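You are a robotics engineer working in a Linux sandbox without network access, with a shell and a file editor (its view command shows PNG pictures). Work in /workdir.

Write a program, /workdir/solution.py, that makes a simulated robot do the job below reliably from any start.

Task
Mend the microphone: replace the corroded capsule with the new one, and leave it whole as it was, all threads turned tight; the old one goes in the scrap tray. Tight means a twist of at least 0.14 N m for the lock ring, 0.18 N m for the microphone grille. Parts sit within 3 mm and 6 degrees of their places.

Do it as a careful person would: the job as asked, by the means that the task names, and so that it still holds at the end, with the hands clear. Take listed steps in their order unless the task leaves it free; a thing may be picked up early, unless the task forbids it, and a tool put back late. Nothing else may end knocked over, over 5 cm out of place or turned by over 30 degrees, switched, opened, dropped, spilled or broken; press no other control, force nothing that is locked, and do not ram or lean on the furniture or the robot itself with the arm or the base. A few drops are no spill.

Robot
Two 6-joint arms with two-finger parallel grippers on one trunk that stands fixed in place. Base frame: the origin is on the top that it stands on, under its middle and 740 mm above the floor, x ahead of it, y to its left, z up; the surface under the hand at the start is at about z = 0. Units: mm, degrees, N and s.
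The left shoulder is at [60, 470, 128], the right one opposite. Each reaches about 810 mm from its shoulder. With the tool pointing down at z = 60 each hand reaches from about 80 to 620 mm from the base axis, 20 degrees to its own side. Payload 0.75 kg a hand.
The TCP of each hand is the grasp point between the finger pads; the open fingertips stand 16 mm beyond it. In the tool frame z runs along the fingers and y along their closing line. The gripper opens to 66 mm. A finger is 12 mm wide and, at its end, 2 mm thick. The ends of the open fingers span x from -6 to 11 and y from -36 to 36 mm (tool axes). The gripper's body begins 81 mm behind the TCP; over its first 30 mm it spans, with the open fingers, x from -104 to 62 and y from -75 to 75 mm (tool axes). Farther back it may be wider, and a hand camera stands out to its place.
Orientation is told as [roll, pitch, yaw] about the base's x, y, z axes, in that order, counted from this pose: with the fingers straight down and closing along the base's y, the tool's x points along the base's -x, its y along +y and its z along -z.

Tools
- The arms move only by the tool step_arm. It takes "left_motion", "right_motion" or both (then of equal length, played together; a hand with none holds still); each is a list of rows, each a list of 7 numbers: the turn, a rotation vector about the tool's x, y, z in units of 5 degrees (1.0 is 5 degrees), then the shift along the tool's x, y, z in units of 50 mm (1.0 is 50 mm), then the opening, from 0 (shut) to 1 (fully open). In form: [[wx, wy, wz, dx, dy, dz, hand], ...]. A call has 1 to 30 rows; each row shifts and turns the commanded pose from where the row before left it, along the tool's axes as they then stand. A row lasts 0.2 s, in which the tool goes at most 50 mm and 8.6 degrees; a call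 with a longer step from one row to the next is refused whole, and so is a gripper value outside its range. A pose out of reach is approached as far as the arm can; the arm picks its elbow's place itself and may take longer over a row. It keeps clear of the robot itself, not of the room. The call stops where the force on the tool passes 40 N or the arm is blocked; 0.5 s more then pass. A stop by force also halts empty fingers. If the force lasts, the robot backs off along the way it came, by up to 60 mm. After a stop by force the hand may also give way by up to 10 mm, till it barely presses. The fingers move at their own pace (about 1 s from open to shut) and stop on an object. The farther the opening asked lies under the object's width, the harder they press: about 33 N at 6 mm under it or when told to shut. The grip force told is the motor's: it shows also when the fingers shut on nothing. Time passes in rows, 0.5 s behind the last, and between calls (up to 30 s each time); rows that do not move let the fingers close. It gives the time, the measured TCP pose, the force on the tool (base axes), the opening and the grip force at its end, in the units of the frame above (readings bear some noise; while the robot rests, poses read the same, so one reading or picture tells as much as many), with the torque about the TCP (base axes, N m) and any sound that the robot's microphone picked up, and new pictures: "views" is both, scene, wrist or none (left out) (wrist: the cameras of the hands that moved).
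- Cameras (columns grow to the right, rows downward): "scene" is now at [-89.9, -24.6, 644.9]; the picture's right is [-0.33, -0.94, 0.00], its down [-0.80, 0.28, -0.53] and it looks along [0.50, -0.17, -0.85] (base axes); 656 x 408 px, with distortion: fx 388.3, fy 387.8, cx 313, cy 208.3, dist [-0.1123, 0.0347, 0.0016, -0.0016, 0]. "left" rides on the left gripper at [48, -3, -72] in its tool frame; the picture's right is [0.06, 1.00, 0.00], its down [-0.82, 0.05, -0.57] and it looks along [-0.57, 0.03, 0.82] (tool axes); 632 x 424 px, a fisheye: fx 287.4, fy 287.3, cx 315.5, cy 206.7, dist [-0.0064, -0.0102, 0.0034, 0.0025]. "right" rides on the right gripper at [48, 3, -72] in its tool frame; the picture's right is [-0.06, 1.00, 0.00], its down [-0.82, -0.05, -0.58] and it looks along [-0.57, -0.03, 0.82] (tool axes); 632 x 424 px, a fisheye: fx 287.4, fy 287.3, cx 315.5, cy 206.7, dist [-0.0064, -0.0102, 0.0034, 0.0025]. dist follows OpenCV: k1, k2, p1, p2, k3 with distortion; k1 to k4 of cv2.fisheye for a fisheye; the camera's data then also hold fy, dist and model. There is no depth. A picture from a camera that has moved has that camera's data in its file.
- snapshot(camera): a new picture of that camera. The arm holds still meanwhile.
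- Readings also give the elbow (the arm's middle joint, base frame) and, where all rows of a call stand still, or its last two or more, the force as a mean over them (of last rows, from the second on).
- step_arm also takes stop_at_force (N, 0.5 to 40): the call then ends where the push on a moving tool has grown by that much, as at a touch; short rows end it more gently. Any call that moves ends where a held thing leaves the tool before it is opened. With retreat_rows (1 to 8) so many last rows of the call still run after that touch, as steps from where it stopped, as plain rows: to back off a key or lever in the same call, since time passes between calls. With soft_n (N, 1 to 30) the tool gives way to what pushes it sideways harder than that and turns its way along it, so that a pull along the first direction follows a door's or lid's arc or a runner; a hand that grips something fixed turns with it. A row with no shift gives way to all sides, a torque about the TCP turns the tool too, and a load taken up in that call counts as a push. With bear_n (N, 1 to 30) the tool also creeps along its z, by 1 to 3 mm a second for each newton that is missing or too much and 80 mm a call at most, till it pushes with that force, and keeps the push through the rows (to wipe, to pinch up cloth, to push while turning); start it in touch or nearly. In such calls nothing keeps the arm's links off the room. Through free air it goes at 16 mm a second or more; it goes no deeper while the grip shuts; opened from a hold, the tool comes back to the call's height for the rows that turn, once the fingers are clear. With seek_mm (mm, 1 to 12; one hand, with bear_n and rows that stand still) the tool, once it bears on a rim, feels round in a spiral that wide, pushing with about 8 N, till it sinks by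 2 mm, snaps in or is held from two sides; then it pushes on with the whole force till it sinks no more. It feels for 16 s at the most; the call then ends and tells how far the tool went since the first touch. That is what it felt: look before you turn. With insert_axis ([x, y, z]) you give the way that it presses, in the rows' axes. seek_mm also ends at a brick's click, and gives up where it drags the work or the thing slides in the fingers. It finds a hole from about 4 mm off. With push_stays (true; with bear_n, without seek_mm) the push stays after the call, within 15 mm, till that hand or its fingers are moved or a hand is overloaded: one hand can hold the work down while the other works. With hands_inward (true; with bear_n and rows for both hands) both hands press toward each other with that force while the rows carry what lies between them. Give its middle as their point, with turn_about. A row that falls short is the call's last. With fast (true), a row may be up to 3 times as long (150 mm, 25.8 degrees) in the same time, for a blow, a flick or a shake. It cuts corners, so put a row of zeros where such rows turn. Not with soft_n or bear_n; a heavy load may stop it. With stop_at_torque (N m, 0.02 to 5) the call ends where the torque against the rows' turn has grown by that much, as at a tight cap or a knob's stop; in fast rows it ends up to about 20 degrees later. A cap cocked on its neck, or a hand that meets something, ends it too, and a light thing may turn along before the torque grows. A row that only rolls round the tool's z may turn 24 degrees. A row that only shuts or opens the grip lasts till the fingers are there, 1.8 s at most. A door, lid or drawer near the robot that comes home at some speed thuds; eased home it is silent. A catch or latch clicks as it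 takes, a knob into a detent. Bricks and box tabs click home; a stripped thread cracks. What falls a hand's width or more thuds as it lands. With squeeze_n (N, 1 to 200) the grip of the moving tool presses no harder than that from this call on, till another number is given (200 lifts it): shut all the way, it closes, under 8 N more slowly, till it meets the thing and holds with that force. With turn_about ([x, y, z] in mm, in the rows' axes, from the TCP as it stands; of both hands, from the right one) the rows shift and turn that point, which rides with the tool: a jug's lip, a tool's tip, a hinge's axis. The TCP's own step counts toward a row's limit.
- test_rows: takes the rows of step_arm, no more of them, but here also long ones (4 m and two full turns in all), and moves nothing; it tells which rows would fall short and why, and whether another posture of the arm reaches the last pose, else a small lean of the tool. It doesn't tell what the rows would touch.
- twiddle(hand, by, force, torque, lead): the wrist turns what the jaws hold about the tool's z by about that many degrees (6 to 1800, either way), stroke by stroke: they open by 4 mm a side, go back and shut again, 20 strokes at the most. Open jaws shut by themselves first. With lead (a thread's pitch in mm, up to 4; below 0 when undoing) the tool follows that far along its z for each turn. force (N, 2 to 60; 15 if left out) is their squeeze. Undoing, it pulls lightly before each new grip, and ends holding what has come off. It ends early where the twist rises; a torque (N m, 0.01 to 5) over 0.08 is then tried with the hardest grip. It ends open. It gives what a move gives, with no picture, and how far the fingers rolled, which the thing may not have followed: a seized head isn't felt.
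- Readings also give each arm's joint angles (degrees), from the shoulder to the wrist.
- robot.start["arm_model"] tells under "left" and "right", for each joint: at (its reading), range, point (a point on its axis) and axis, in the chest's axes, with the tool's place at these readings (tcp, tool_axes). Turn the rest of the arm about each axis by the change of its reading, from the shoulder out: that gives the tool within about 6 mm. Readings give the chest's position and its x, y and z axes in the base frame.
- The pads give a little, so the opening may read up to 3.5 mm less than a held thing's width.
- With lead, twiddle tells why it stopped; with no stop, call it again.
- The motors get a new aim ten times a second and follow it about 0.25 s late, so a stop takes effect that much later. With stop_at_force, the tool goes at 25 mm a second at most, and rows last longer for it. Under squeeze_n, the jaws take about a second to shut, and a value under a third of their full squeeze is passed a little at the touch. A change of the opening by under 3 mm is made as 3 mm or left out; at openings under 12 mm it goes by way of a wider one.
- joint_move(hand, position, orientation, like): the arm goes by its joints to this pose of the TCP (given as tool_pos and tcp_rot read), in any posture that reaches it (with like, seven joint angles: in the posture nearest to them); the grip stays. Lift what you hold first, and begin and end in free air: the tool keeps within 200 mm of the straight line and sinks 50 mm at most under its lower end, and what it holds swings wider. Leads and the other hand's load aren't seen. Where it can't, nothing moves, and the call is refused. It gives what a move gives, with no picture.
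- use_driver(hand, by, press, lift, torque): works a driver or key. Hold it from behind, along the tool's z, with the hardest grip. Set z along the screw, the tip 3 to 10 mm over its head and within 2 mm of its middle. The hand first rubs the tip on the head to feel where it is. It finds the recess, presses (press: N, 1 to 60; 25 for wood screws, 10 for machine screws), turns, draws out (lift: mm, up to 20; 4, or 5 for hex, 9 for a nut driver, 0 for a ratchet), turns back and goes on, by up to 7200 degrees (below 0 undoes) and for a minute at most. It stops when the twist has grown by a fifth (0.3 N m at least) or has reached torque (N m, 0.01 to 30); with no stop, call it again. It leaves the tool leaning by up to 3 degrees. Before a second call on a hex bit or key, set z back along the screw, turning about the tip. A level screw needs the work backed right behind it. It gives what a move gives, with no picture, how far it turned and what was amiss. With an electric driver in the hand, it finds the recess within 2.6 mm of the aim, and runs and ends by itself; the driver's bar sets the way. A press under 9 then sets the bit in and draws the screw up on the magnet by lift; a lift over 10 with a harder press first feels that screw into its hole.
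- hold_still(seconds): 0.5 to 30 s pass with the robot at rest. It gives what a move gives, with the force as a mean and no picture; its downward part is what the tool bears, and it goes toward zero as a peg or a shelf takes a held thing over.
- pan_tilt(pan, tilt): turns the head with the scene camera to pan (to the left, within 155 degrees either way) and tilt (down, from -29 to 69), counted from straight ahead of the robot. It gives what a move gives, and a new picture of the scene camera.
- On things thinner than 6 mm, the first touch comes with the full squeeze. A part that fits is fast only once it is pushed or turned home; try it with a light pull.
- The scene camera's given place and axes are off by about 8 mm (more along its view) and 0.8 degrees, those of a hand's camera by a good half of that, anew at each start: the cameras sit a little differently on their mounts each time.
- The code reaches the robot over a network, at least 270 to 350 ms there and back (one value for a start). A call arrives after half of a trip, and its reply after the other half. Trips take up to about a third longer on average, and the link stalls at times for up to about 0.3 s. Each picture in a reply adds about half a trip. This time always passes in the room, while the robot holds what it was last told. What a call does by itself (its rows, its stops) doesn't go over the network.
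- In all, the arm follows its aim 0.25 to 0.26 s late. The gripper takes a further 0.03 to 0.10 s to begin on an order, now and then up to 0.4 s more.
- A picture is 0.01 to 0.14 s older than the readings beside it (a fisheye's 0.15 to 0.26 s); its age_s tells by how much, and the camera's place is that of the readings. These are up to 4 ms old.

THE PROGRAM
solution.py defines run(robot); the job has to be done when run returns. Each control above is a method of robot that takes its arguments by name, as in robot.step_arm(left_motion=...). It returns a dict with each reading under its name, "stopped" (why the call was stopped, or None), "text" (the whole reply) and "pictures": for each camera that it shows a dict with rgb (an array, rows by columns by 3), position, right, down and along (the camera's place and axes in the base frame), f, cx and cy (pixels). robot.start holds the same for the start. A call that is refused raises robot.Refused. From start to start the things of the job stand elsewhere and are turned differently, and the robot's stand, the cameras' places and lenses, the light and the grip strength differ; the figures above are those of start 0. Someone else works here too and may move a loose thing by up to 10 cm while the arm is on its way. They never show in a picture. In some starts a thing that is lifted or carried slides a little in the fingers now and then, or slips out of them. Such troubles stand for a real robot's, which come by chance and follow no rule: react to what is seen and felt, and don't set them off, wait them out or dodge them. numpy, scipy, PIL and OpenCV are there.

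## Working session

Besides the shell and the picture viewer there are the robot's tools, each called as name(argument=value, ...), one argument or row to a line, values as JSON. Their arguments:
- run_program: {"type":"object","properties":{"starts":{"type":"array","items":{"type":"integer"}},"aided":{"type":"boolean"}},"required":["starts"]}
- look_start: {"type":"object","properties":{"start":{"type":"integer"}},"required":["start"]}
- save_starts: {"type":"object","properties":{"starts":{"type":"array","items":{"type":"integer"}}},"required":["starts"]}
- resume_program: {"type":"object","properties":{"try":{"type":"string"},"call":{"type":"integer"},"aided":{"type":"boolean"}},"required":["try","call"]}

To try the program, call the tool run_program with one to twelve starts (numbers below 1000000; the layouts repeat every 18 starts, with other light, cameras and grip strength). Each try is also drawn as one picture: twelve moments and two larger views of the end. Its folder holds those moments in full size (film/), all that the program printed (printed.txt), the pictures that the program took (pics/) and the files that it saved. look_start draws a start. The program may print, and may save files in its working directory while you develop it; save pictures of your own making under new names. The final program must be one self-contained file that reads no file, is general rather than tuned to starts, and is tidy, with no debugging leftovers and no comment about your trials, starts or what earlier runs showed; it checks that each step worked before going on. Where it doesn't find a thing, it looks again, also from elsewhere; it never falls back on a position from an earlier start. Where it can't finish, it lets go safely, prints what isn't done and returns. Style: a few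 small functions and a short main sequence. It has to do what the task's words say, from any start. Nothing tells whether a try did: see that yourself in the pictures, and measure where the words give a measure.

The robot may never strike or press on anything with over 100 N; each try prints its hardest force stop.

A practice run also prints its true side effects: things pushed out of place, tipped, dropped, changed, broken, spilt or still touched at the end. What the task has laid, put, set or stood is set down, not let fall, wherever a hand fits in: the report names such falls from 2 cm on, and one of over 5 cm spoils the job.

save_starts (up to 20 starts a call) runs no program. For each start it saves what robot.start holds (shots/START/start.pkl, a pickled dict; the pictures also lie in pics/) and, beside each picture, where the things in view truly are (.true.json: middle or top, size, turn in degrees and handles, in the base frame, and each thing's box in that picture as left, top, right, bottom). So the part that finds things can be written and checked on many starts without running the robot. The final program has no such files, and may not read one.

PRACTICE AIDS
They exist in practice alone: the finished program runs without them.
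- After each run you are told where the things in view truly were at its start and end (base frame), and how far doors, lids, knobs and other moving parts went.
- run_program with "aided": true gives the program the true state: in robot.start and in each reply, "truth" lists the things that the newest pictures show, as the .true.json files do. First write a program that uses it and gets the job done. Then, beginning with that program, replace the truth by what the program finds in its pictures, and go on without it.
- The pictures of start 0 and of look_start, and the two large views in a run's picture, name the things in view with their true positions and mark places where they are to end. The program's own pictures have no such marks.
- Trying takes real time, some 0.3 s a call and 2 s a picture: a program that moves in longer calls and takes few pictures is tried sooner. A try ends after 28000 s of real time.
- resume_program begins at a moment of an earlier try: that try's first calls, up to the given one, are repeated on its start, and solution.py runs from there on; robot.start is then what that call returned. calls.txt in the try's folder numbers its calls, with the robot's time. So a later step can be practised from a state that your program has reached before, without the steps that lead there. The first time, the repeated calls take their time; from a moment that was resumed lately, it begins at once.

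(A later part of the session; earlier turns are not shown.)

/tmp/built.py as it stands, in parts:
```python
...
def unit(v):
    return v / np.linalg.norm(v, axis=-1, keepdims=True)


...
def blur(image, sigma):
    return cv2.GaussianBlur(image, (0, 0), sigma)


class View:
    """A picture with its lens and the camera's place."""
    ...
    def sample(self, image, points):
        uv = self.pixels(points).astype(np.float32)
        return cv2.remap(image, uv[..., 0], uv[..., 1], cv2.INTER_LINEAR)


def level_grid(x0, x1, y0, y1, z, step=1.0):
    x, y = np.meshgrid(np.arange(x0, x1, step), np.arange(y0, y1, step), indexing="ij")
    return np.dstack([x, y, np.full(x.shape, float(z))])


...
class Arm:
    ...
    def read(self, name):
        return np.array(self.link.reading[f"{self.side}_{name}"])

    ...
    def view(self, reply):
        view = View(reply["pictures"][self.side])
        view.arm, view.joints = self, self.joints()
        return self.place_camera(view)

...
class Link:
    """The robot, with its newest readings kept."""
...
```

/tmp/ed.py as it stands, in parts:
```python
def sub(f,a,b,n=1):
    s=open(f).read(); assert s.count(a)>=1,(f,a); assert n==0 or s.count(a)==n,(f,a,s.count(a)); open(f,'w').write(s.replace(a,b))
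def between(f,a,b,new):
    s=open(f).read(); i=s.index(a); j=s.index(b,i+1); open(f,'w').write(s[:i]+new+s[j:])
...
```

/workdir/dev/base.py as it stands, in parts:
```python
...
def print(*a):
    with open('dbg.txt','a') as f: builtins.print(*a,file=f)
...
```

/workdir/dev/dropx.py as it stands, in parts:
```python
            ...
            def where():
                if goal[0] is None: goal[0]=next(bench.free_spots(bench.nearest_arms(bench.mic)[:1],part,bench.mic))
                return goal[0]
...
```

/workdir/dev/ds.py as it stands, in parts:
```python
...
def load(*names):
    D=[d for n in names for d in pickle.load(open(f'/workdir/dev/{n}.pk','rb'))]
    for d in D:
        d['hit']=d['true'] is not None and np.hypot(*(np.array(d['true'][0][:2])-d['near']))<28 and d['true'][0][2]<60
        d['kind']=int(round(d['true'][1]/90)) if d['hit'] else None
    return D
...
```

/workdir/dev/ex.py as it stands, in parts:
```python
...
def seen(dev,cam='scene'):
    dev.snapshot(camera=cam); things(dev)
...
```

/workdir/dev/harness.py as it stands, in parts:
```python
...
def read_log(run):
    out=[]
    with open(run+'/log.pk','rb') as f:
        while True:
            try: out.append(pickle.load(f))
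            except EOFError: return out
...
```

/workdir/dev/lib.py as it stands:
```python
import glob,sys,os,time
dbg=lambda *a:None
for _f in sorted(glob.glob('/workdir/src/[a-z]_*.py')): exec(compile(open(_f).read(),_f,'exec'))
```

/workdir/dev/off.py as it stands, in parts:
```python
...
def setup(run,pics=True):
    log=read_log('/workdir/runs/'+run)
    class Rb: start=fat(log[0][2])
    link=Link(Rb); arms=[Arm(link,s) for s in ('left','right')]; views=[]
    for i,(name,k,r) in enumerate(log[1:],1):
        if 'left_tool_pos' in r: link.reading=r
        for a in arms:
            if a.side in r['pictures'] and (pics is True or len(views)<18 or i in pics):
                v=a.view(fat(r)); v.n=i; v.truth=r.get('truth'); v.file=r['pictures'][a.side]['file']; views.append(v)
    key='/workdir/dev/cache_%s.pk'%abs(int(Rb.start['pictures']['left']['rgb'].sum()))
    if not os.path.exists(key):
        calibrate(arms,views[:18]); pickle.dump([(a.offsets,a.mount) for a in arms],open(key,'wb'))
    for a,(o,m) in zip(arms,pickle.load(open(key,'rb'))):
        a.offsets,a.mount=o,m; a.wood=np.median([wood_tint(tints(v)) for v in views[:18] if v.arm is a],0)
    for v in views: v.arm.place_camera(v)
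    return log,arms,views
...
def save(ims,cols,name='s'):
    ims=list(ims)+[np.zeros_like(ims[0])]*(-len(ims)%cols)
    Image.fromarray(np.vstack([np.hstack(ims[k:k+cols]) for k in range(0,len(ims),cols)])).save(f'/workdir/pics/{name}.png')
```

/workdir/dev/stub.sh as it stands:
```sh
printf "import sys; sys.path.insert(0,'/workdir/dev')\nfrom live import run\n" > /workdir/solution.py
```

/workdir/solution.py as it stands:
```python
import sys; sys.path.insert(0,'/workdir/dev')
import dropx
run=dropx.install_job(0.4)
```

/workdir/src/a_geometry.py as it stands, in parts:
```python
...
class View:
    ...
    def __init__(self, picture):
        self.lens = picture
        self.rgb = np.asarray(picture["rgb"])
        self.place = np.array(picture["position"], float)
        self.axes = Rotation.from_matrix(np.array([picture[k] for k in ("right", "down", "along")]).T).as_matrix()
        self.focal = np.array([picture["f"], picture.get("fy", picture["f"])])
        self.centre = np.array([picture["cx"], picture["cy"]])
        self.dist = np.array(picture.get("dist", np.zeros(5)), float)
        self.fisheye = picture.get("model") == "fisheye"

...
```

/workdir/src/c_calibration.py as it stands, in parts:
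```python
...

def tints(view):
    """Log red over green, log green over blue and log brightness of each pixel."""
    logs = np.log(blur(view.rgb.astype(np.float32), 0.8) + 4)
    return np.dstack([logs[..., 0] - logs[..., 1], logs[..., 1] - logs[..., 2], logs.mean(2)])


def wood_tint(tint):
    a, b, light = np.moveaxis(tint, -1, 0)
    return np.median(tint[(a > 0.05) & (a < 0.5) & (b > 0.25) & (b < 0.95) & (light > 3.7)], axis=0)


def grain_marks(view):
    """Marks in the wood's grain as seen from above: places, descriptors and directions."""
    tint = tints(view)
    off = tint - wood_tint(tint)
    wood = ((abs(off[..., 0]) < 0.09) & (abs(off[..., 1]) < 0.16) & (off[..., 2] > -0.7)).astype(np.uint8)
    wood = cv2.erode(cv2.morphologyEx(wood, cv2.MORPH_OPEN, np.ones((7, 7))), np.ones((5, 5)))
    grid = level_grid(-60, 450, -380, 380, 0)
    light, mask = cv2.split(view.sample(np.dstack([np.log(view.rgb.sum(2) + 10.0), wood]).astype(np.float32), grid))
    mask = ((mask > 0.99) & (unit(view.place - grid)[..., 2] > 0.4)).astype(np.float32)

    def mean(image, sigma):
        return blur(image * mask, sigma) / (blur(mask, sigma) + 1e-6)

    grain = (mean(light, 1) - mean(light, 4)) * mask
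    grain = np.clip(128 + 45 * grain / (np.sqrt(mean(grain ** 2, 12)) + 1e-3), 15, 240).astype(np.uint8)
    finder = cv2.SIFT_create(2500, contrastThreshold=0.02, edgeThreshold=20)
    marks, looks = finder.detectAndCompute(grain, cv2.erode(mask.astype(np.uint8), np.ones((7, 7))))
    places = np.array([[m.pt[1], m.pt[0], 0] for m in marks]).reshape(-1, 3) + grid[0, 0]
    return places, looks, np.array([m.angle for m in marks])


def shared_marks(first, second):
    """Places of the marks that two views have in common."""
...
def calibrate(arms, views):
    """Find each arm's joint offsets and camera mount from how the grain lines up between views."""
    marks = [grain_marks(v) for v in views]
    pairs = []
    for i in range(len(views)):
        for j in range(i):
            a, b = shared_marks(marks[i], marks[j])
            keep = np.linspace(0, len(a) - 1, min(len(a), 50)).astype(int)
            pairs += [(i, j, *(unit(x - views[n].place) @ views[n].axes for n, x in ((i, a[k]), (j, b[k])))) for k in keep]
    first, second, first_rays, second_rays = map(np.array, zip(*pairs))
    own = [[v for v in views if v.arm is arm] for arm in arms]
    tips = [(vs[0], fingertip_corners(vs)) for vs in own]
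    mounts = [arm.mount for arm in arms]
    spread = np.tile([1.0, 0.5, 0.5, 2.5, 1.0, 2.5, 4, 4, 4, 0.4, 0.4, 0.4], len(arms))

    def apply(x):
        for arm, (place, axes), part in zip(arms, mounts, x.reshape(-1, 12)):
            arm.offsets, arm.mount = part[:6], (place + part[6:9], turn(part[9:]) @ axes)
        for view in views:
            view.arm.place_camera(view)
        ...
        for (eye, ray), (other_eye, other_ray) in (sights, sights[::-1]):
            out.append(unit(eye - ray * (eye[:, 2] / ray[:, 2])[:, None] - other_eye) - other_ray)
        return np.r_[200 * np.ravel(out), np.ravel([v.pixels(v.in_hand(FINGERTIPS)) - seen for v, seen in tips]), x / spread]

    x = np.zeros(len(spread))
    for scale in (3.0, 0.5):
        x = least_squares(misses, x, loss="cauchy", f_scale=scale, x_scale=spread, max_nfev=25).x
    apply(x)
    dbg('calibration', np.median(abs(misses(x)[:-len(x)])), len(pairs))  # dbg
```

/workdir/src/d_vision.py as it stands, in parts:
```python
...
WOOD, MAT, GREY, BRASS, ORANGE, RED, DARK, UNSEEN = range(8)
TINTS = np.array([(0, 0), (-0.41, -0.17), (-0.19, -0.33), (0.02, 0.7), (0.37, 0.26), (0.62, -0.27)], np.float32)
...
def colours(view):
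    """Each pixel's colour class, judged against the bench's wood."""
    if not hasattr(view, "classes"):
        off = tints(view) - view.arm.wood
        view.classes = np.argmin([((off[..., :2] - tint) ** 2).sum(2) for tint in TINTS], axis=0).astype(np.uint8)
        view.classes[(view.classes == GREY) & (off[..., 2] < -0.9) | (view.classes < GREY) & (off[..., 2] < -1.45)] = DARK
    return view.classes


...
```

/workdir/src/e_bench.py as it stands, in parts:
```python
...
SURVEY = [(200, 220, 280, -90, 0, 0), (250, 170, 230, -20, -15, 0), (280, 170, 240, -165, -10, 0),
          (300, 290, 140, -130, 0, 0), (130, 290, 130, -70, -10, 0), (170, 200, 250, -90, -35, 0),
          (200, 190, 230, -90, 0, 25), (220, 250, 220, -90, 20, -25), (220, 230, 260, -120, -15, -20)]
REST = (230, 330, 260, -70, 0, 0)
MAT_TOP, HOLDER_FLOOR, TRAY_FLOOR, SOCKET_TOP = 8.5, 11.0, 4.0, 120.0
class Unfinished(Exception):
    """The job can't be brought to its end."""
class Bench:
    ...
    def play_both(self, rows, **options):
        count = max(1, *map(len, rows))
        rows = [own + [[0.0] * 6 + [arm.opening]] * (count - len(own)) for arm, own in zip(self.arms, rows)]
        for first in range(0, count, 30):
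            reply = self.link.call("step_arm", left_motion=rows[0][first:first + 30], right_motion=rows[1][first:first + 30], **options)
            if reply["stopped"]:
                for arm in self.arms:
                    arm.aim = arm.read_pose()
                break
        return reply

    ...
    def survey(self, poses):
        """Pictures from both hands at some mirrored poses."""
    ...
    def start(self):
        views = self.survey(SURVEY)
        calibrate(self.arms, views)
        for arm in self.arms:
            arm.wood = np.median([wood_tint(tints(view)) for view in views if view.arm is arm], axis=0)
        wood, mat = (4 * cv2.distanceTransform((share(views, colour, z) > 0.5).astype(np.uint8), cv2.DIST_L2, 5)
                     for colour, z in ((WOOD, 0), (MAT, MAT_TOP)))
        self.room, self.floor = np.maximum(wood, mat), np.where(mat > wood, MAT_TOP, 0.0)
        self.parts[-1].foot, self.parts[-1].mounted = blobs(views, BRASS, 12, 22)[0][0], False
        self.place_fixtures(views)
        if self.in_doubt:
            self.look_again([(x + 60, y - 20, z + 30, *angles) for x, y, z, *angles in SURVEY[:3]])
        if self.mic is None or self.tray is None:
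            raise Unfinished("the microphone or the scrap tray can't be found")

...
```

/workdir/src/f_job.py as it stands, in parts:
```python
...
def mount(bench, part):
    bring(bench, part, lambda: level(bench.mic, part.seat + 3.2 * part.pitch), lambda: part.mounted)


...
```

save_starts(
  starts=[1000,1001,1002,1003,1004,1005,1006,1007,1008,1009,1010,1011,1012,1013,1014,1015,1016,1017,1018,1019],
)

```text
shots/1000: start.pkl, pics/000_scene.true.json, pics/000_right.true.json, pics/000_left.true.json
shots/1001: start.pkl, pics/000_scene.true.json, pics/000_right.true.json, pics/000_left.true.json
shots/1002: start.pkl, pics/000_scene.true.json, pics/000_right.true.json, pics/000_left.true.json
shots/1003: start.pkl, pics/000_scene.true.json, pics/000_right.true.json, pics/000_left.true.json
shots/1004: start.pkl, pics/000_scene.true.json, pics/000_right.true.json, pics/000_left.true.json
shots/1005: start.pkl, pics/000_scene.true.json, pics/000_right.true.json, pics/000_left.true.json
shots/1006: start.pkl, pics/000_scene.true.json, pics/000_right.true.json, pics/000_left.true.json
shots/1007: start.pkl, pics/000_scene.true.json, pics/000_right.true.json, pics/000_left.true.json
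shots/1008: start.pkl, pics/000_scene.true.json, pics/000_right.true.json, pics/000_left.true.json
shots/1009: start.pkl, pics/000_scene.true.json, pics/000_right.true.json, pics/000_left.true.json
shots/1010: start.pkl, pics/000_scene.true.json, pics/000_right.true.json, pics/000_left.true.json
shots/1011: start.pkl, pics/000_scene.true.json, pics/000_right.true.json, pics/000_left.true.json
shots/1012: start.pkl, pics/000_scene.true.json, pics/000_right.true.json, pics/000_left.true.json
shots/1013: start.pkl, pics/000_scene.true.json, pics/000_right.true.json, pics/000_left.true.json
shots/1014: start.pkl, pics/000_scene.true.json, pics/000_right.true.json, pics/000_left.true.json
shots/1015: start.pkl, pics/000_scene.true.json, pics/000_right.true.json, pics/000_left.true.json
shots/1016: start.pkl, pics/000_scene.true.json, pics/000_right.true.json, pics/000_left.true.json
shots/1017: start.pkl, pics/000_scene.true.json, pics/000_right.true.json, pics/000_left.true.json
shots/1018: start.pkl, pics/000_scene.true.json, pics/000_right.true.json, pics/000_left.true.json
shots/1019: start.pkl, pics/000_scene.true.json, pics/000_right.true.json, pics/000_left.true.json
```

```bash
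cd /workdir && cat > /tmp/sh.py <<'E'
import sys; sys.path.insert(0,'/workdir/dev')
from off import *
np.set_printoptions(precision=2,suppress=True,linewidth=200)
ims=[]
for s in range(1000,1020):
    st=pickle.load(open(f'shots/{s}/start.pkl','rb'))
    o=[]
    for side in('left','right'):
        v=View(st['pictures'][side]); ims.append(cv2.resize(v.rgb,None,fx=0.35,fy=0.35,interpolation=cv2.INTER_AREA))
        o.append(f"{wood_tint(tints(v))} {(v.rgb>=254).mean((0,1))}")
    print(s,*o)
save(ims,8)
E
python /tmp/sh.py
```

```text
1000 [0.21 0.43 4.86] [0. 0. 0.] [0.25 0.47 4.78] [0. 0. 0.]
1001 [0.18 0.38 5.08] [0. 0. 0.] [0.34 0.49 5.02] [0.25 0.   0.  ]
1002 [0.25 0.43 4.7 ] [0. 0. 0.] [0.27 0.44 4.89] [0. 0. 0.]
1003 [0.25 0.4  4.93] [0. 0. 0.] [0.26 0.39 5.12] [0. 0. 0.]
1004 [0.25 0.42 4.97] [0. 0. 0.] [0.25 0.42 5.07] [0.04 0.   0.  ]
1005 [0.17 0.39 5.06] [0. 0. 0.] [0.21 0.41 5.05] [0. 0. 0.]
1006 [0.25 0.4  5.  ] [0. 0. 0.] [0.24 0.38 5.07] [0.05 0.02 0.  ]
1007 [0.28 0.43 4.89] [0. 0. 0.] [0.29 0.44 4.86] [0. 0. 0.]
1008 [0.2  0.39 5.16] [0.11 0.06 0.  ] [0.2  0.4  5.18] [0.17 0.06 0.  ]
1009 [0.2  0.43 4.9 ] [0. 0. 0.] [0.22 0.42 5.03] [0.02 0.   0.  ]
1010 [0.2  0.44 5.  ] [0. 0. 0.] [0.21 0.46 5.05] [0.06 0.05 0.  ]
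1011 [0.27 0.46 4.87] [0. 0. 0.] [0.23 0.47 4.81] [0. 0. 0.]
1012 [0.17 0.39 4.9 ] [0. 0. 0.] [0.22 0.4  4.97] [0. 0. 0.]
1013 [0.25 0.43 4.99] [0. 0. 0.] [0.24 0.44 4.9 ] [0. 0. 0.]
1014 [0.22 0.43 4.91] [0. 0. 0.] [0.13 0.39 4.94] [0. 0. 0.]
1015 [0.2  0.4  4.95] [0. 0. 0.] [0.19 0.37 5.01] [0.   0.01 0.01]
1016 [0.24 0.44 4.87] [0. 0. 0.] [0.23 0.44 4.9 ] [0. 0. 0.]
1017 [0.19 0.39 4.87] [0. 0. 0.] [0.25 0.4  4.94] [0. 0. 0.]
1018 [0.24 0.42 5.08] [0.06 0.   0.  ] [0.23 0.44 4.94] [0. 0. 0.]
1019 [0.24 0.45 4.53] [0. 0. 0.] [0.25 0.47 4.86] [0. 0. 0.]
```

View /workdir/pics/s.png

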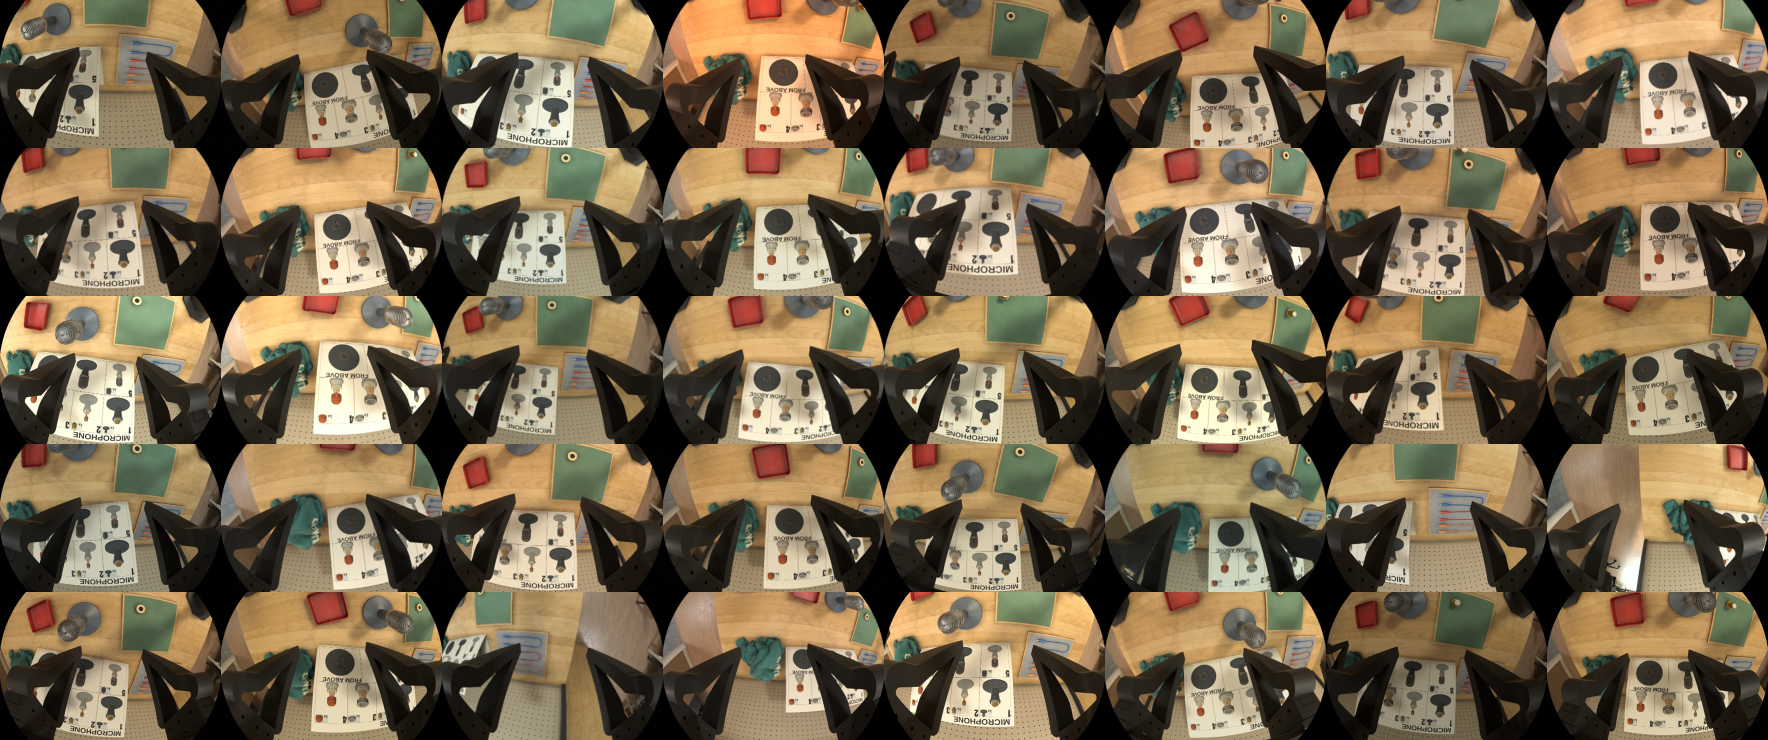

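```bash
cd /workdir && cat /tmp/ed.py && cat dev/lib.py | head -20 && cat > /tmp/e1.py <<'E'
exec(open('/tmp/ed.py').read())
between(C,'def tints(view):','    wood = cv2.erode(','''def tints(view):
    """Log red over green, log green over blue and log brightness of each pixel."""
    logs = np.log(view.smooth + 4)
    return np.dstack([logs[..., 0] - logs[..., 1], logs[..., 1] - logs[..., 2], logs.mean(2)])


def wood_tint(views):
    tint = np.vstack([tints(view)[view.smooth[..., 0] < 248][::5] for view in views])
    a, b, light = tint.T
    return np.median(tint[(a > 0.05) & (a < 0.6) & (b > 0.25) & (b < 0.95) & (light > 3.7)], axis=0)


def tint_gaps(view, shades):
    """How each pixel differs from the wood in some shades; a lack of red or green counts little where that is burnt out."""
    gaps = tints(view) - view.arm.wood - np.c_[shades, np.zeros(len(shades))].astype(np.float32)[:, None, None]
    return np.where((view.smooth > [250, 250, 256]) & (gaps < 0), 0.3 * gaps, gaps)


def grain_marks(view):
    """Marks in the wood's grain as seen from above: places, descriptors and directions."""
    off = tint_gaps(view, [(0, 0)])[0]
    wood = ((abs(off[..., 0]) < 0.09) & (abs(off[..., 1]) < 0.16) & (off[..., 2] > -0.7)).astype(np.uint8)
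''')
sub(G,'''        self.rgb = np.asarray(picture["rgb"])
''','''        self.rgb = np.asarray(picture["rgb"])
        self.smooth = blur(self.rgb.astype(np.float32), 0.8)
''')
sub(V,'''        off = tints(view) - view.arm.wood
        view.classes = np.argmin([((off[..., :2] - tint) ** 2).sum(2) for tint in TINTS], axis=0).astype(np.uint8)
        view.classes[(view.classes == GREY) & (off[..., 2] < -0.9) | (view.classes < GREY) & (off[..., 2] < -1.45)] = DARK
''','''        gaps = tint_gaps(view, TINTS)
        view.classes, light = (gaps[..., 0] ** 2 + gaps[..., 1] ** 2).argmin(0).astype(np.uint8), gaps[0, ..., 2]
        view.classes[(view.classes == GREY) & (light < -0.9) | (view.classes < GREY) & (light < -1.45)] = DARK
''')
sub(B,'''        calibrate(self.arms, views)
        for arm in self.arms:
            arm.wood = np.median([wood_tint(tints(view)) for view in views if view.arm is arm], axis=0)
''','''        for arm in self.arms:
            arm.wood = wood_tint([view for view in views if view.arm is arm])
        calibrate(self.arms, views)
''')
E
python /tmp/e1.py; sed -n 1,32p src/c_calibration.py
```

```text
def sub(f,a,b,n=1):
    s=open(f).read(); assert s.count(a)>=1,(f,a); assert n==0 or s.count(a)==n,(f,a,s.count(a)); open(f,'w').write(s.replace(a,b))
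def between(f,a,b,new):
    s=open(f).read(); i=s.index(a); j=s.index(b,i+1); open(f,'w').write(s[:i]+new+s[j:])
G,A,C,V,B,J=['/workdir/src/'+x for x in ('a_geometry.py','b_arms.py','c_calibration.py','d_vision.py','e_bench.py','f_job.py')]
import glob,sys,os,time
dbg=lambda *a:None
for _f in sorted(glob.glob('/workdir/src/[a-z]_*.py')): exec(compile(open(_f).read(),_f,'exec'))
# ---------------------------------------------------------------- calibration on the bench's grain

def tints(view):
    """Log red over green, log green over blue and log brightness of each pixel."""
    logs = np.log(view.smooth + 4)
    return np.dstack([logs[..., 0] - logs[..., 1], logs[..., 1] - logs[..., 2], logs.mean(2)])


def wood_tint(views):
    tint = np.vstack([tints(view)[view.smooth[..., 0] < 248][::5] for view in views])
    a, b, light = tint.T
    return np.median(tint[(a > 0.05) & (a < 0.6) & (b > 0.25) & (b < 0.95) & (light > 3.7)], axis=0)


def tint_gaps(view, shades):
    """How each pixel differs from the wood in some shades; a lack of red or green counts little where that is burnt out."""
    gaps = tints(view) - view.arm.wood - np.c_[shades, np.zeros(len(shades))].astype(np.float32)[:, None, None]
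    return np.where((view.smooth > [250, 250, 256]) & (gaps < 0), 0.3 * gaps, gaps)


def grain_marks(view):
    """Marks in the wood's grain as seen from above: places, descriptors and directions."""
    off = tint_gaps(view, [(0, 0)])[0]
    wood = ((abs(off[..., 0]) < 0.09) & (abs(off[..., 1]) < 0.16) & (off[..., 2] > -0.7)).astype(np.uint8)
    wood = cv2.erode(cv2.morphologyEx(wood, cv2.MORPH_OPEN, np.ones((7, 7))), np.ones((5, 5)))
    grid = level_grid(-60, 450, -380, 380, 0)
    light, mask = cv2.split(view.sample(np.dstack([np.log(view.rgb.sum(2) + 10.0), wood]).astype(np.float32), grid))
    mask = ((mask > 0.99) & (unit(view.place - grid)[..., 2] > 0.4)).astype(np.float32)

    def mean(image, sigma):
        return blur(image * mask, sigma) / (blur(mask, sigma) + 1e-6)
```

```bash
cd /workdir && rm dev/cache_*.pk && python - <<'E'
s=open('/workdir/dev/off.py').read()
s=s.replace("    key='/workdir","    for a in arms: a.wood=wood_tint([v for v in views[:18] if v.arm is a])\n    key='/workdir")
s=s.replace("; a.wood=np.median([wood_tint(tints(v)) for v in views[:18] if v.arm is a],0)","")
open('/workdir/dev/off.py','w').write(s)
E
cat > /tmp/cal.py <<'E'
import sys,time; sys.path.insert(0,'/workdir/dev')
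import lib
from off import *
np.set_printoptions(precision=2,suppress=True,linewidth=200)
src=open('/workdir/src/c_calibration.py').read()
def raw(run):
    log=read_log('/workdir/runs/'+run)
    class Rb: start=fat(log[0][2])
    link=Link(Rb); arms=[Arm(link,s) for s in ('left','right')]; views=[]
    for i,(name,k,r) in enumerate(log[1:],1):
        if 'left_tool_pos' in r: link.reading=r
        for a in arms:
            if a.side in r['pictures'] and len(views)<18: views.append(a.view(fat(r)))
    for a in arms: a.wood=wood_tint([v for v in views if v.arm is a])
    return arms,views
for run in sys.argv[1:]:
    arms,views=raw(run); out=[]
    for name,expr in (('sum','view.rgb.sum(2) + 10.0'),('gb','view.rgb[...,1:].sum(2) + 10.0'),('b','view.rgb[...,2] + 5.0')):
        g=dict(lib.__dict__); exec(src.replace('view.rgb.sum(2) + 10.0',expr),g)
        marks=[g['grain_marks'](v) for v in views]; n=np.zeros(3,int)
        for i in range(18):
            for j in range(i): n[i%2+j%2]+=min(50,len(shared_marks(marks[i],marks[j])[0]))
        out.append(f'{name} {n}')
    print(run,[a.wood for a in arms],*out,flush=True)
E
python /tmp/cal.py 035_start25 034_start12 034_start1 035_start27 033_start16 035_start21 2>&1 | tail -20
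```

```text
035_start25 [array([0.2 , 0.32, 4.76], dtype=float32), array([0.18, 0.36, 5.16], dtype=float32)] sum [ 634  647 1765] gb [ 979 1161 1778] b [1023  858 1769]
034_start12 [array([0.25, 0.39, 5.05], dtype=float32), array([0.25, 0.37, 5.02], dtype=float32)] sum [1800 3649 1800] gb [1800 3648 1800] b [1800 3600 1800]
034_start1 [array([0.23, 0.39, 5.1 ], dtype=float32), array([0.22, 0.4 , 5.06], dtype=float32)] sum [1726 3128 1800] gb [1732 3180 1800] b [1673 2769 1800]
035_start27 [array([0.23, 0.37, 4.96], dtype=float32), array([0.17, 0.36, 4.91], dtype=float32)] sum [1787 2043 1663] gb [1799 1854 1594] b [1800 1478 1429]
033_start16 [array([0.19, 0.38, 4.88], dtype=float32), array([0.23, 0.42, 4.94], dtype=float32)] sum [1652 2965 1800] gb [1618 2870 1800] b [1480 2577 1800]
035_start21 [array([0.28, 0.46, 4.94], dtype=float32), array([0.22, 0.47, 4.86], dtype=float32)] sum [1763 1151 1239] gb [1765 1003 1152] b [1685  475  733]
```

```bash
cd /workdir && cat > /tmp/e1.py <<'E'
exec(open('/tmp/ed.py').read())
between(C,'def wood_tint(views):','def tint_gaps(','''def wood_tint(views):
    """The bench's tints, each from the pixels in which it isn't burnt out."""
    grid = level_grid(0, 350, -300, 300, 0, 6.0)
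    samples = np.vstack([view.sample(np.dstack([tints(view), view.smooth]), grid).reshape(-1, 6) for view in views])
    a, b, light = samples.T[:3]
    woody = (a > 0.03) & (a < 0.6) & (b > 0.2) & (b < 0.95) & (light > 3.7)
    return np.array([np.median(samples[woody & (samples[:, k + 3] < 250), k]) for k in range(3)])


''')
between(C,'    light, mask = cv2.split(','    marks, looks =','''    seen = view.sample(np.dstack([np.log(view.rgb + 4.0), wood[..., None] * (view.smooth < 252)]).astype(np.float32), grid)
    light, masks = seen[..., :3], ((seen[..., 3:] > 0.99) & (unit(view.place - grid)[..., 2:] > 0.4)).astype(np.float32)

    def mean(image, mask, sigma):
        return blur(image * mask, sigma) / (blur(mask, sigma) + 1e-6)

    grain, mask = ((mean(light, masks, 1) - mean(light, masks, 4)) * masks).sum(2), masks.max(2)
    grain = np.clip(128 + 45 * grain / (np.sqrt(mean(grain ** 2, mask, 12)) + 1e-3), 15, 240).astype(np.uint8)
    finder = cv2.SIFT_create(2500, contrastThreshold=0.02, edgeThreshold=20)
''')
E
python /tmp/e1.py; sed -i "s/for name,expr in .*/for name,expr in (('new','x'),):/" /tmp/cal.py; time python /tmp/cal.py 035_start25 034_start12 034_start1 035_start27 033_start16 035_start21 2>&1 | tail -20
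```

```text
035_start25 [array([0.18, 0.41, 5.29], dtype=float32), array([0.17, 0.34, 5.19], dtype=float32)] new [1363 1647 1758]
034_start12 [array([0.26, 0.41, 5.16], dtype=float32), array([0.24, 0.36, 5.28], dtype=float32)] new [1800 3631 1800]
034_start1 [array([0.23, 0.39, 5.2 ], dtype=float32), array([0.21, 0.39, 5.11], dtype=float32)] new [1665 3157 1800]
035_start27 [array([0.23, 0.38, 4.97], dtype=float32), array([0.16, 0.35, 4.95], dtype=float32)] new [1789 1921 1654]
033_start16 [array([0.19, 0.39, 4.86], dtype=float32), array([0.22, 0.41, 4.99], dtype=float32)] new [1637 2922 1800]
035_start21 [array([0.28, 0.48, 5.  ], dtype=float32), array([0.21, 0.46, 4.89], dtype=float32)] new [1743 1022 1191]
real	1m4.617s
user	1m47.953s
sys	0m1.459s
```

```bash
cd /workdir && cat > /tmp/e1.py <<'E'
exec(open('/tmp/ed.py').read())
sub(C,'''    """Find each arm's joint offsets and camera mount from how the grain lines up between views."""
    marks =''','''    """Find each arm's joint offsets and camera mount from how the grain lines up between views, if enough of it does."""
    own = [[v for v in views if v.arm is arm] for arm in arms]
    for arm, seen in zip(arms, own):
        arm.wood = wood_tint(seen)
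    marks =''')
sub(C,'''    first, second, first_rays, second_rays = map(np.array, zip(*pairs))
    own = [[v for v in views if v.arm is arm] for arm in arms]
''','''    if min(sum(arm in (views[i].arm, views[j].arm) for i, j, *_ in pairs) for arm in arms) < 600:
        return False
    first, second, first_rays, second_rays = map(np.array, zip(*pairs))
''')
sub(C,'''len(pairs))  # dbg
''','''len(pairs), [(a.offsets.round(1), a.mount[0].round(1)) for a in arms])  # dbg
    return True
''')
sub(B,'''        for arm in self.arms:
            arm.wood = wood_tint([view for view in views if view.arm is arm])
        calibrate(self.arms, views)
''','''        if not calibrate(self.arms, views):
            views += self.survey(SECOND_SURVEY)
            if not calibrate(self.arms, views):
                raise Unfinished("the hand cameras can't be calibrated")
''')
sub(B,'''[(x + 60, y - 20, z + 30, *angles) for x, y, z, *angles in SURVEY[:3]]''','SECOND_SURVEY[:3]')
sub(B,'''REST = (230''','''SECOND_SURVEY = [(x + 50, y, z + 20, *angles) for x, y, z, *angles in SURVEY]
REST = (230''')
E
python /tmp/e1.py; python /tmp/c25.py 2>&1 | head -21; sh dev/stub.sh; cat solution.py
```

```text
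left [ 0.98  0.3  -0.27 -3.17 -0.28 -0.1 ] [ 45.34  -2.32 -73.42]
right [ 1.01  0.24 -0.2  -2.3  -0.72 -3.85] [ 40.35   5.71 -68.88]
2 left [208. 219. 278.] 0.85 [175.92  62.67   0.  ] [ 61. -13.  94.  -0.  99. -29.]
2 right [ 203. -221.  277.] 0.89 [175.77  61.79   0.  ] [ 61. -13.  95.  -1.  99. -29.]
4 left [254. 173. 227.] 0.71 [176.11  62.56   0.  ] [ 53.   7.  82.   8. 103.  34.]
4 right [ 253. -171.  225.] 0.52 [175.66  61.97   0.  ] [ 53.   7.  82.   8. 103.  34.]
6 left [286. 168. 238.] 0.73 [176.09  62.22   0.  ] [  59.    1.   88.  -10.   89. -106.]
6 right [ 285. -166.  234.] 0.39 [175.53  62.4    0.  ] [  59.    2.   88.  -10.   89. -106.]
8 left [306. 292. 138.] 0.88 [176.1   62.27   0.  ] [ 37.  -8. 116.  -0.  72. -93.]
8 right [ 305. -290.  136.] 0.89 [175.04  63.54   0.  ] [ 37.  -8. 117.  -1.  72. -93.]
10 left [141. 289. 130.] 0.88 [176.45  61.94   0.  ] [ 69. -21. 131.  -1.  80.  -1.]
10 right [ 138. -287.  128.] 0.9 [175.64  62.68   0.  ] [ 69. -21. 131.  -1.  80.  -1.]
12 left [174. 199. 252.] 0.78 [175.9   62.87   0.  ] [ 74.   8.  83. -11. 123. -18.]
12 right [ 174. -197.  245.] 0.71 [175.3   61.49   0.  ] [ 74.   8.  83. -11. 122. -19.]
14 left [205. 191. 224.] 0.85 [176.21  62.53   0.  ] [ 52.   0.  93.  19. 102. -36.]
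14 right [ 206. -189.  221.] 0.89 [175.6   61.89   0.  ] [ 52.   1.  93.  19. 102. -37.]
16 left [226. 248. 224.] 0.57 [175.89  61.79   0.  ] [ 64. -35. 128. -17.  59. -16.]
16 right [ 224. -247.  221.] 0.47 [175.59  62.95   0.  ] [ 65. -35. 129. -17.  60. -16.]
18 left [226. 230. 263.] 0.87 [175.88  62.63   0.  ] [ 73. -19. 108. -24.  87. -49.]
18 right [ 223. -228.  260.] 0.89 [175.38  62.6    0.  ] [ 73. -19. 108. -25.  87. -49.]
21 left [179.  99. 198.] 0.68 [175.94  62.25   0.  ] [72.  7. 87.  2. 88.  3.]
import sys; sys.path.insert(0,'/workdir/dev')
from live import run
```

```bash
cd /workdir && grep -n "DROP old" -A42 runs/035_start27/dbg.txt | grep -v "setback t=" | cut -c1-200; echo ......; grep -n "DROP grille" -A75 runs/035_start18/dbg.txt | cut -c1-200 | grep -v " r p="
```

```text
82:DROP old capsule [ 149.41 -232.02  208.22]
83-SETBACK injected
86-      [177] 210_right M[152,-82,60]-86 N[117,33,18]-14 R[232,-178,7]-37 G[289,-138,34]-47 O[149,-162,19]-112/26
87-      [181] 215_right M[152,-82,60]-86 N[117,33,18]-14 F[293,-38,15]-116 R[232,-178,7]-37 G[289,-138,34]-47 O[149,-162,19]-112/26
88-      [185] 219_right M[152,-82,60]-86 N[117,33,18]-14 F[293,-38,15]-116 R[232,-178,7]-37 G[289,-138,34]-47 O[149,-162,19]-112/26
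89-      [189] 224_right M[152,-82,60]-86 N[117,33,18]-14 R[232,-178,7]-37 G[289,-138,34]-47 O[149,-162,19]-112/26
90-   rest old capsule -0.24 -0.11 -0.30 -0.30 -0.31 -0.29
91-REST old capsule 189 3 near [ 149.41 -232.02] est -0.11 [ 116.5  -260.47   26.83] [ 0.  0. -1.] true ([149.0, -162.0, 19.0], 26)
92-   inspect old capsule [ 149.41 -232.02    0.  ] -> -0.11 [ 116.5  -260.47   45.08] [ 0.  0. -1.]
93-fixtures [152. -84.   0.] 0.87630486 [ 140. -260.    0.] 0.6834601
94-   blob [ 160. -168.    0.] 0.39097917
95-      [201] 237_right M[152,-82,60]-86 N[117,33,18]-14 F[293,-38,15]-116 R[232,-178,7]-37 G[289,-138,34]-47 O[149,-162,19]-112/26
96-      [205] 241_right M[152,-82,60]-86 N[117,33,18]-14 F[293,-38,15]-116 R[232,-178,7]-37 G[289,-138,34]-47 O[149,-162,19]-112/26
97-      [209] 246_right M[152,-82,60]-86 N[117,33,18]-14 F[293,-38,15]-116 R[232,-178,7]-37 G[289,-138,34]-47 O[149,-162,19]-112/26
98-   rest old capsule 0.84 0.28 0.17 0.03 0.07 0.01
99-REST old capsule 209 3 near [ 160. -168.] est 0.84 [ 151.17 -173.51   19.07] [0. 0. 1.] true ([149.0, -162.0, 19.0], 26)
100-   inspect old capsule [ 160. -168.    0.] -> 0.84 [ 151.17 -173.51    0.82] [0. 0. 1.]
101-CARRY old capsule right -15 [ 151.17 -173.51    0.82] [0. 0. 1.] -> [ 140. -260.    4.] [0. 0. 1.]
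102-      [213] 250_right M[152,-82,60]-86 N[117,33,18]-14 F[293,-38,15]-116 R[232,-178,7]-37 G[289,-138,34]-47 O[149,-162,19]-112/26
103-   part old capsule score 0.57 [ 151.89 -167.88   37.32] [ 0.  0. -1.] moved [0.72 5.63]
104-SETBACK the old capsule isn't where it was
107-      [217] 255_right M[152,-82,60]-86 N[117,33,18]-14 F[293,-38,15]-116 R[232,-178,7]-37 G[289,-138,34]-47 O[149,-162,19]-112/26
108-      [221] 259_right M[152,-82,60]-86 N[117,33,18]-14 F[293,-38,15]-116 R[232,-178,7]-37 G[289,-138,34]-47 O[149,-162,19]-112/26
109-      [225] 263_right M[152,-82,60]-86 N[117,33,18]-14 F[293,-38,15]-116 R[232,-178,7]-37 G[289,-138,34]-47 O[149,-162,19]-112/26
110-   rest old capsule 0.76 0.37 0.18 0.13 0.07 0.11
111-REST old capsule 225 3 near [ 151.17 -173.51] est 0.76 [ 151.3  -173.45   18.54] [0. 0. 1.] true ([149.0, -162.0, 19.0], 26)
112-   inspect old capsule [ 151.17 -173.51    0.82] -> 0.76 [ 151.3  -173.45    0.29] [0. 0. 1.]
113-CARRY old capsule right -15 [ 151.3  -173.45    0.29] [0. 0. 1.] -> [ 140. -260.    4.] [0. 0. 1.]
114-      [229] 268_right M[152,-82,60]-86 N[117,33,18]-14 F[293,-38,15]-116 R[232,-178,7]-37 G[289,-138,34]-47 O[149,-162,19]-112/26
115-   part old capsule score 0.69 [ 150.8  -174.77    0.29] [0. 0. 1.] moved [-0.5  -1.31]
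116-SETBACK the hand met something on its way to the old capsule
119-      [236] 275_right M[152,-82,60]-86 N[117,33,18]-14 F[293,-38,15]-116 R[232,-178,7]-37 G[289,-138,34]-47 O[150,-155,18]-110
120-      [240] 280_right M[152,-82,60]-86 N[117,33,18]-14 F[293,-38,15]-116 R[232,-178,7]-37 G[289,-138,34]-47 O[150,-155,18]-110
121-      [244] 284_right M[152,-82,60]-86 N[117,33,18]-14 F[293,-38,15]-116 R[232,-178,7]-37 G[289,-138,34]-47 O[150,-155,18]-110
122-   rest old capsule 0.81 0.34 0.13 0.07 -0.04 0.05
123-REST old capsule 244 3 near [ 150.8  -174.77] est 0.81 [ 153.05 -157.44   17.83] [0. 0. 1.] true ([150.0, -155.0, 18.0], 0)
124-   inspect old capsule [ 150.8  -174.77    0.29] -> 0.81 [ 153.05 -157.44   -0.42] [0. 0. 1.]
......
313:DROP grille [239.14 -29.09 210.47]
314-SETBACK injected
315-[625] setback t=1164 l p=[230.6 328.3 254.9] tw=-33 F=[-0.7  0.7 -0.4] Tz=-0.01 w=65.7 g=0.1  
317-      [626] 685_right M[275,-6,60]-74 N[275,-7,127]84 F[275,-7,141]164 R[275,-6,119]-146 G[114,24,34]27/180 O[227,-192,22]-84
318-fixtures [272.  -8.   0.] 0.74527705 [ 224. -196.    0.] 0.81159127
319-   blob [ 400. -188.    0.] 0.37609875
320-      [638] 697_right M[275,-6,60]-74 N[275,-7,127]84 G[114,24,34]27/180 O[227,-192,22]-84
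321-      [642] 701_right M[275,-6,60]-74 N[275,-7,127]84 R[275,-6,119]-146 G[114,24,34]27/180 O[227,-192,22]-84
322-      [646] 705_right M[275,-6,60]-74 N[275,-7,127]84 F[275,-7,141]164 R[275,-6,119]-146 G[114,24,34]27/180 O[227,-192,22]-84
323-   rest grille 0.20 -0.16 0.73 0.43 0.62 0.56
324-REST grille 646 3 near [ 400. -188.] est 0.73 [ 410.98 -180.4     2.88] [0.07 1.   0.  ] true ([114.0, 24.0, 34.0], 180)
325-   inspect grille [ 400. -188.    0.] -> 0.73 [ 408.74 -214.32    2.88] [0.07 1.   0.  ]
326-CARRY grille right 45 [ 408.74 -214.32    2.88] [0.07 1.   0.  ] -> [ 300. -304.    0.] [0. 0. 1.]
327-      [651] 711_right M[275,-6,60]-74 N[275,-7,127]84 G[114,24,34]27/180 O[227,-192,22]-84
328-   part grille score 0.34 [ 443.32 -238.7     2.88] [-0.36  0.93  0.  ] moved [ 34.58 -24.37]
329-SETBACK the grille isn't where it was
330-[651] setback t=1227 l p=[231.8 327.9 254.2] tw=-34 F=[ 0.7 -0.6  0.7] Tz=-0.03 w=65.7 g=0.0  
332-      [655] 715_right M[275,-6,60]-74 N[275,-7,127]84 G[114,24,34]27/180 O[227,-192,22]-84
333-      [659] 719_right M[275,-6,60]-74 N[275,-7,127]84 G[114,24,34]27/180 O[227,-192,22]-84
334-      [663] 723_right M[275,-6,60]-74 N[275,-7,127]84 F[275,-7,141]164 R[275,-6,119]-146 G[114,24,34]27/180 O[227,-192,22]-84
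335-   rest grille 0.25 -0.05 0.65 0.67 0.64 0.57
336-REST grille 663 3 near [ 408.74 -214.32] est 0.67 [ 432.34 -183.66    7.51] [0.03 1.   0.  ] true ([114.0, 24.0, 34.0], 180)
337-   inspect grille [ 408.74 -214.32    2.88] -> 0.67 [ 431.3  -217.65    7.51] [0.03 1.   0.  ]
338-CARRY grille right 45 [ 431.3  -217.65    7.51] [0.03 1.   0.  ] -> [ 300. -304.    0.] [0. 0. 1.]
339-      [668] 728_right M[275,-6,60]-74 N[275,-7,127]84 G[114,24,34]27/180 O[227,-192,22]-84
340-   part grille score 0.34 [ 462.24 -232.01    7.51] [-0.4   0.92  0.  ] moved [ 30.94 -14.37]
341-SETBACK the grille isn't where it was
342-[668] setback t=1266 l p=[231.5 328.  254.8] tw=-33 F=[0.5 0.3 0.4] Tz=0.02 w=65.7 g=0.1  
344-      [672] 732_right M[275,-6,60]-74 N[275,-7,127]84 G[114,24,34]27/180 O[227,-192,22]-84
345-      [676] 736_right M[275,-6,60]-74 N[275,-7,127]84 G[114,24,34]27/180
346-      [680] 741_right M[275,-6,60]-74 N[275,-7,127]84 F[275,-7,141]164 R[275,-6,119]-146 G[114,24,34]27/180 O[227,-192,22]-84
347-   rest grille 0.28 -0.08 0.64 0.58 0.59 0.49
348-REST grille 680 3 near [ 431.3  -217.65] est 0.64 [ 459.77 -197.23   23.04] [1.   0.01 0.  ] true ([114.0, 24.0, 34.0], 180)
349-   inspect grille [ 431.3  -217.65    7.51] -> 0.64 [ 425.77 -197.7    23.04] [1.   0.01 0.  ]
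350-CARRY grille right 90 [ 425.77 -197.7    23.04] [1.   0.01 0.  ] -> [ 327.97 -284.67   26.3 ] [-0.82 -0.57  0.  ]
351-      [684] 745_right M[275,-6,60]-74 N[275,-7,127]84 G[114,24,34]27/180 O[227,-192,22]-84
352-   part grille score 0.57 [ 442.89 -203.44   23.04] [0.99 0.11 0.  ] moved [17.12 -5.74]
354-SETBACK the fingers missed the grille
355-[699] setback t=1317 l p=[231.2 327.8 255. ] tw=-33 F=[ 0.5 -0.3  0.3] Tz=-0.03 w=65.7 g=0.0  
357-      [705] 766_right M[275,-6,60]-74 N[275,-7,127]84 G[114,24,34]27/180 O[227,-192,22]-84
358-      [709] 770_right M[275,-6,60]-74 N[275,-7,127]84 G[114,24,34]27/180
359-      [713] 774_right M[275,-6,60]-74 N[275,-7,127]84 F[275,-7,141]164 R[275,-6,119]-146 G[114,24,34]27/180 O[227,-192,22]-84
360-   rest grille 0.09 -0.18 0.24 0.48 0.18 0.18
361-REST grille 713 3 near [ 442.89 -203.44] est 0.48 [ 495.39 -170.39   10.38] [-0.  1.  0.] true ([114.0, 24.0, 34.0], 180)
362-   inspect grille [ 442.89 -203.44   23.04] -> 0.48 [ 495.53 -204.39   10.38] [-0.  1.  0.]
363-fixtures [272.  -4.   0.] 0.7405882 [ 224. -196.    0.] 0.8161464
364-   blob [384. 264.   0.] 0.34869277
365-      [726] 788_left M[275,-6,60]-74 N[275,-7,127]84 F[275,-7,141]164 R[275,-6,119]-146 G[114,24,34]27/180 O[227,-192,22]-84
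366-      [730] 792_left M[275,-6,60]-74 N[275,-7,127]84 G[114,24,34]27/180 O[227,-192,22]-84
367-      [734] 796_left M[275,-6,60]-74 N[275,-7,127]84 G[114,24,34]27/180 O[227,-192,22]-84
368-   rest grille 0.18 -0.16 0.69 0.68 0.67 0.54
369-REST grille 734 3 near [384. 264.] est 0.69 [406.52 268.46  10.73] [ 1. -0.  0.] true ([114.0, 24.0, 34.0], 180)
370-   inspect grille [384. 264.   0.] -> 0.69 [372.52 268.57  10.73] [ 1. -0.  0.]
371-CARRY grille left -45 [372.52 268.57  10.73] [ 1. -0.  0.] -> [288.  260.    8.5] [0. 0. 1.]
372-      [738] 800_left M[275,-6,60]-74 N[275,-7,127]84 F[275,-7,141]164 R[275,-6,119]-146 G[114,24,34]27/180 O[227,-192,22]-84
373-   part grille score 0.98 [381.5  271.36  10.73] [1.   0.01 0.  ] moved [8.98 2.79]
374-SETBACK the hand met something on its way to the grille
375-[742] setback t=1412 l p=[414.8 275.5  41.3] tw=-5 F=[ 3.4  0.4 10.1] Tz=-0.18 w=64.7 g=0.1  
377-      [746] 808_left M[275,-6,60]-74 N[275,-7,127]84 F[275,-7,141]164 R[275,-6,119]-146 G[114,24,34]27/180 O[227,-192,22]-84
378-      [750] 813_left M[275,-6,60]-74 N[275,-7,127]84 G[114,24,34]27/180 O[227,-192,22]-84
379-      [754] 817_left M[275,-6,60]-74 N[275,-7,127]84 G[114,24,34]27/180 O[227,-192,22]-84
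380-   rest grille 0.16 -0.19 0.72 0.54 0.61 0.60
381-REST grille 754 3 near [381.5  271.36] est 0.72 [396.35 278.31   3.68] [-0.  1.  0.] true ([114.0, 24.0, 34.0], 180)
382-   inspect grille [381.5  271.36  10.73] -> 0.72 [396.37 244.31   3.68] [-0.  1.  0.]
383-CARRY grille left -45 [396.37 244.31   3.68] [-0.  1.  0.] -> [288.  260.    8.5] [0. 0. 1.]
384-      [758] 821_left M[275,-6,60]-74 N[275,-7,127]84 G[114,24,34]27/180 O[227,-192,22]-84
385-   part grille score 0.82 [396.63 248.58   3.68] [-0.01  1.    0.  ] moved [0.26 4.28]
386-SETBACK the hand met something on its way to the grille
387-[763] setback t=1454 l p=[402.5 277.7  22.4] tw=47 F=[-2.1  1.7 18.3] Tz=-0.16 w=65.7 g=0.5  
```

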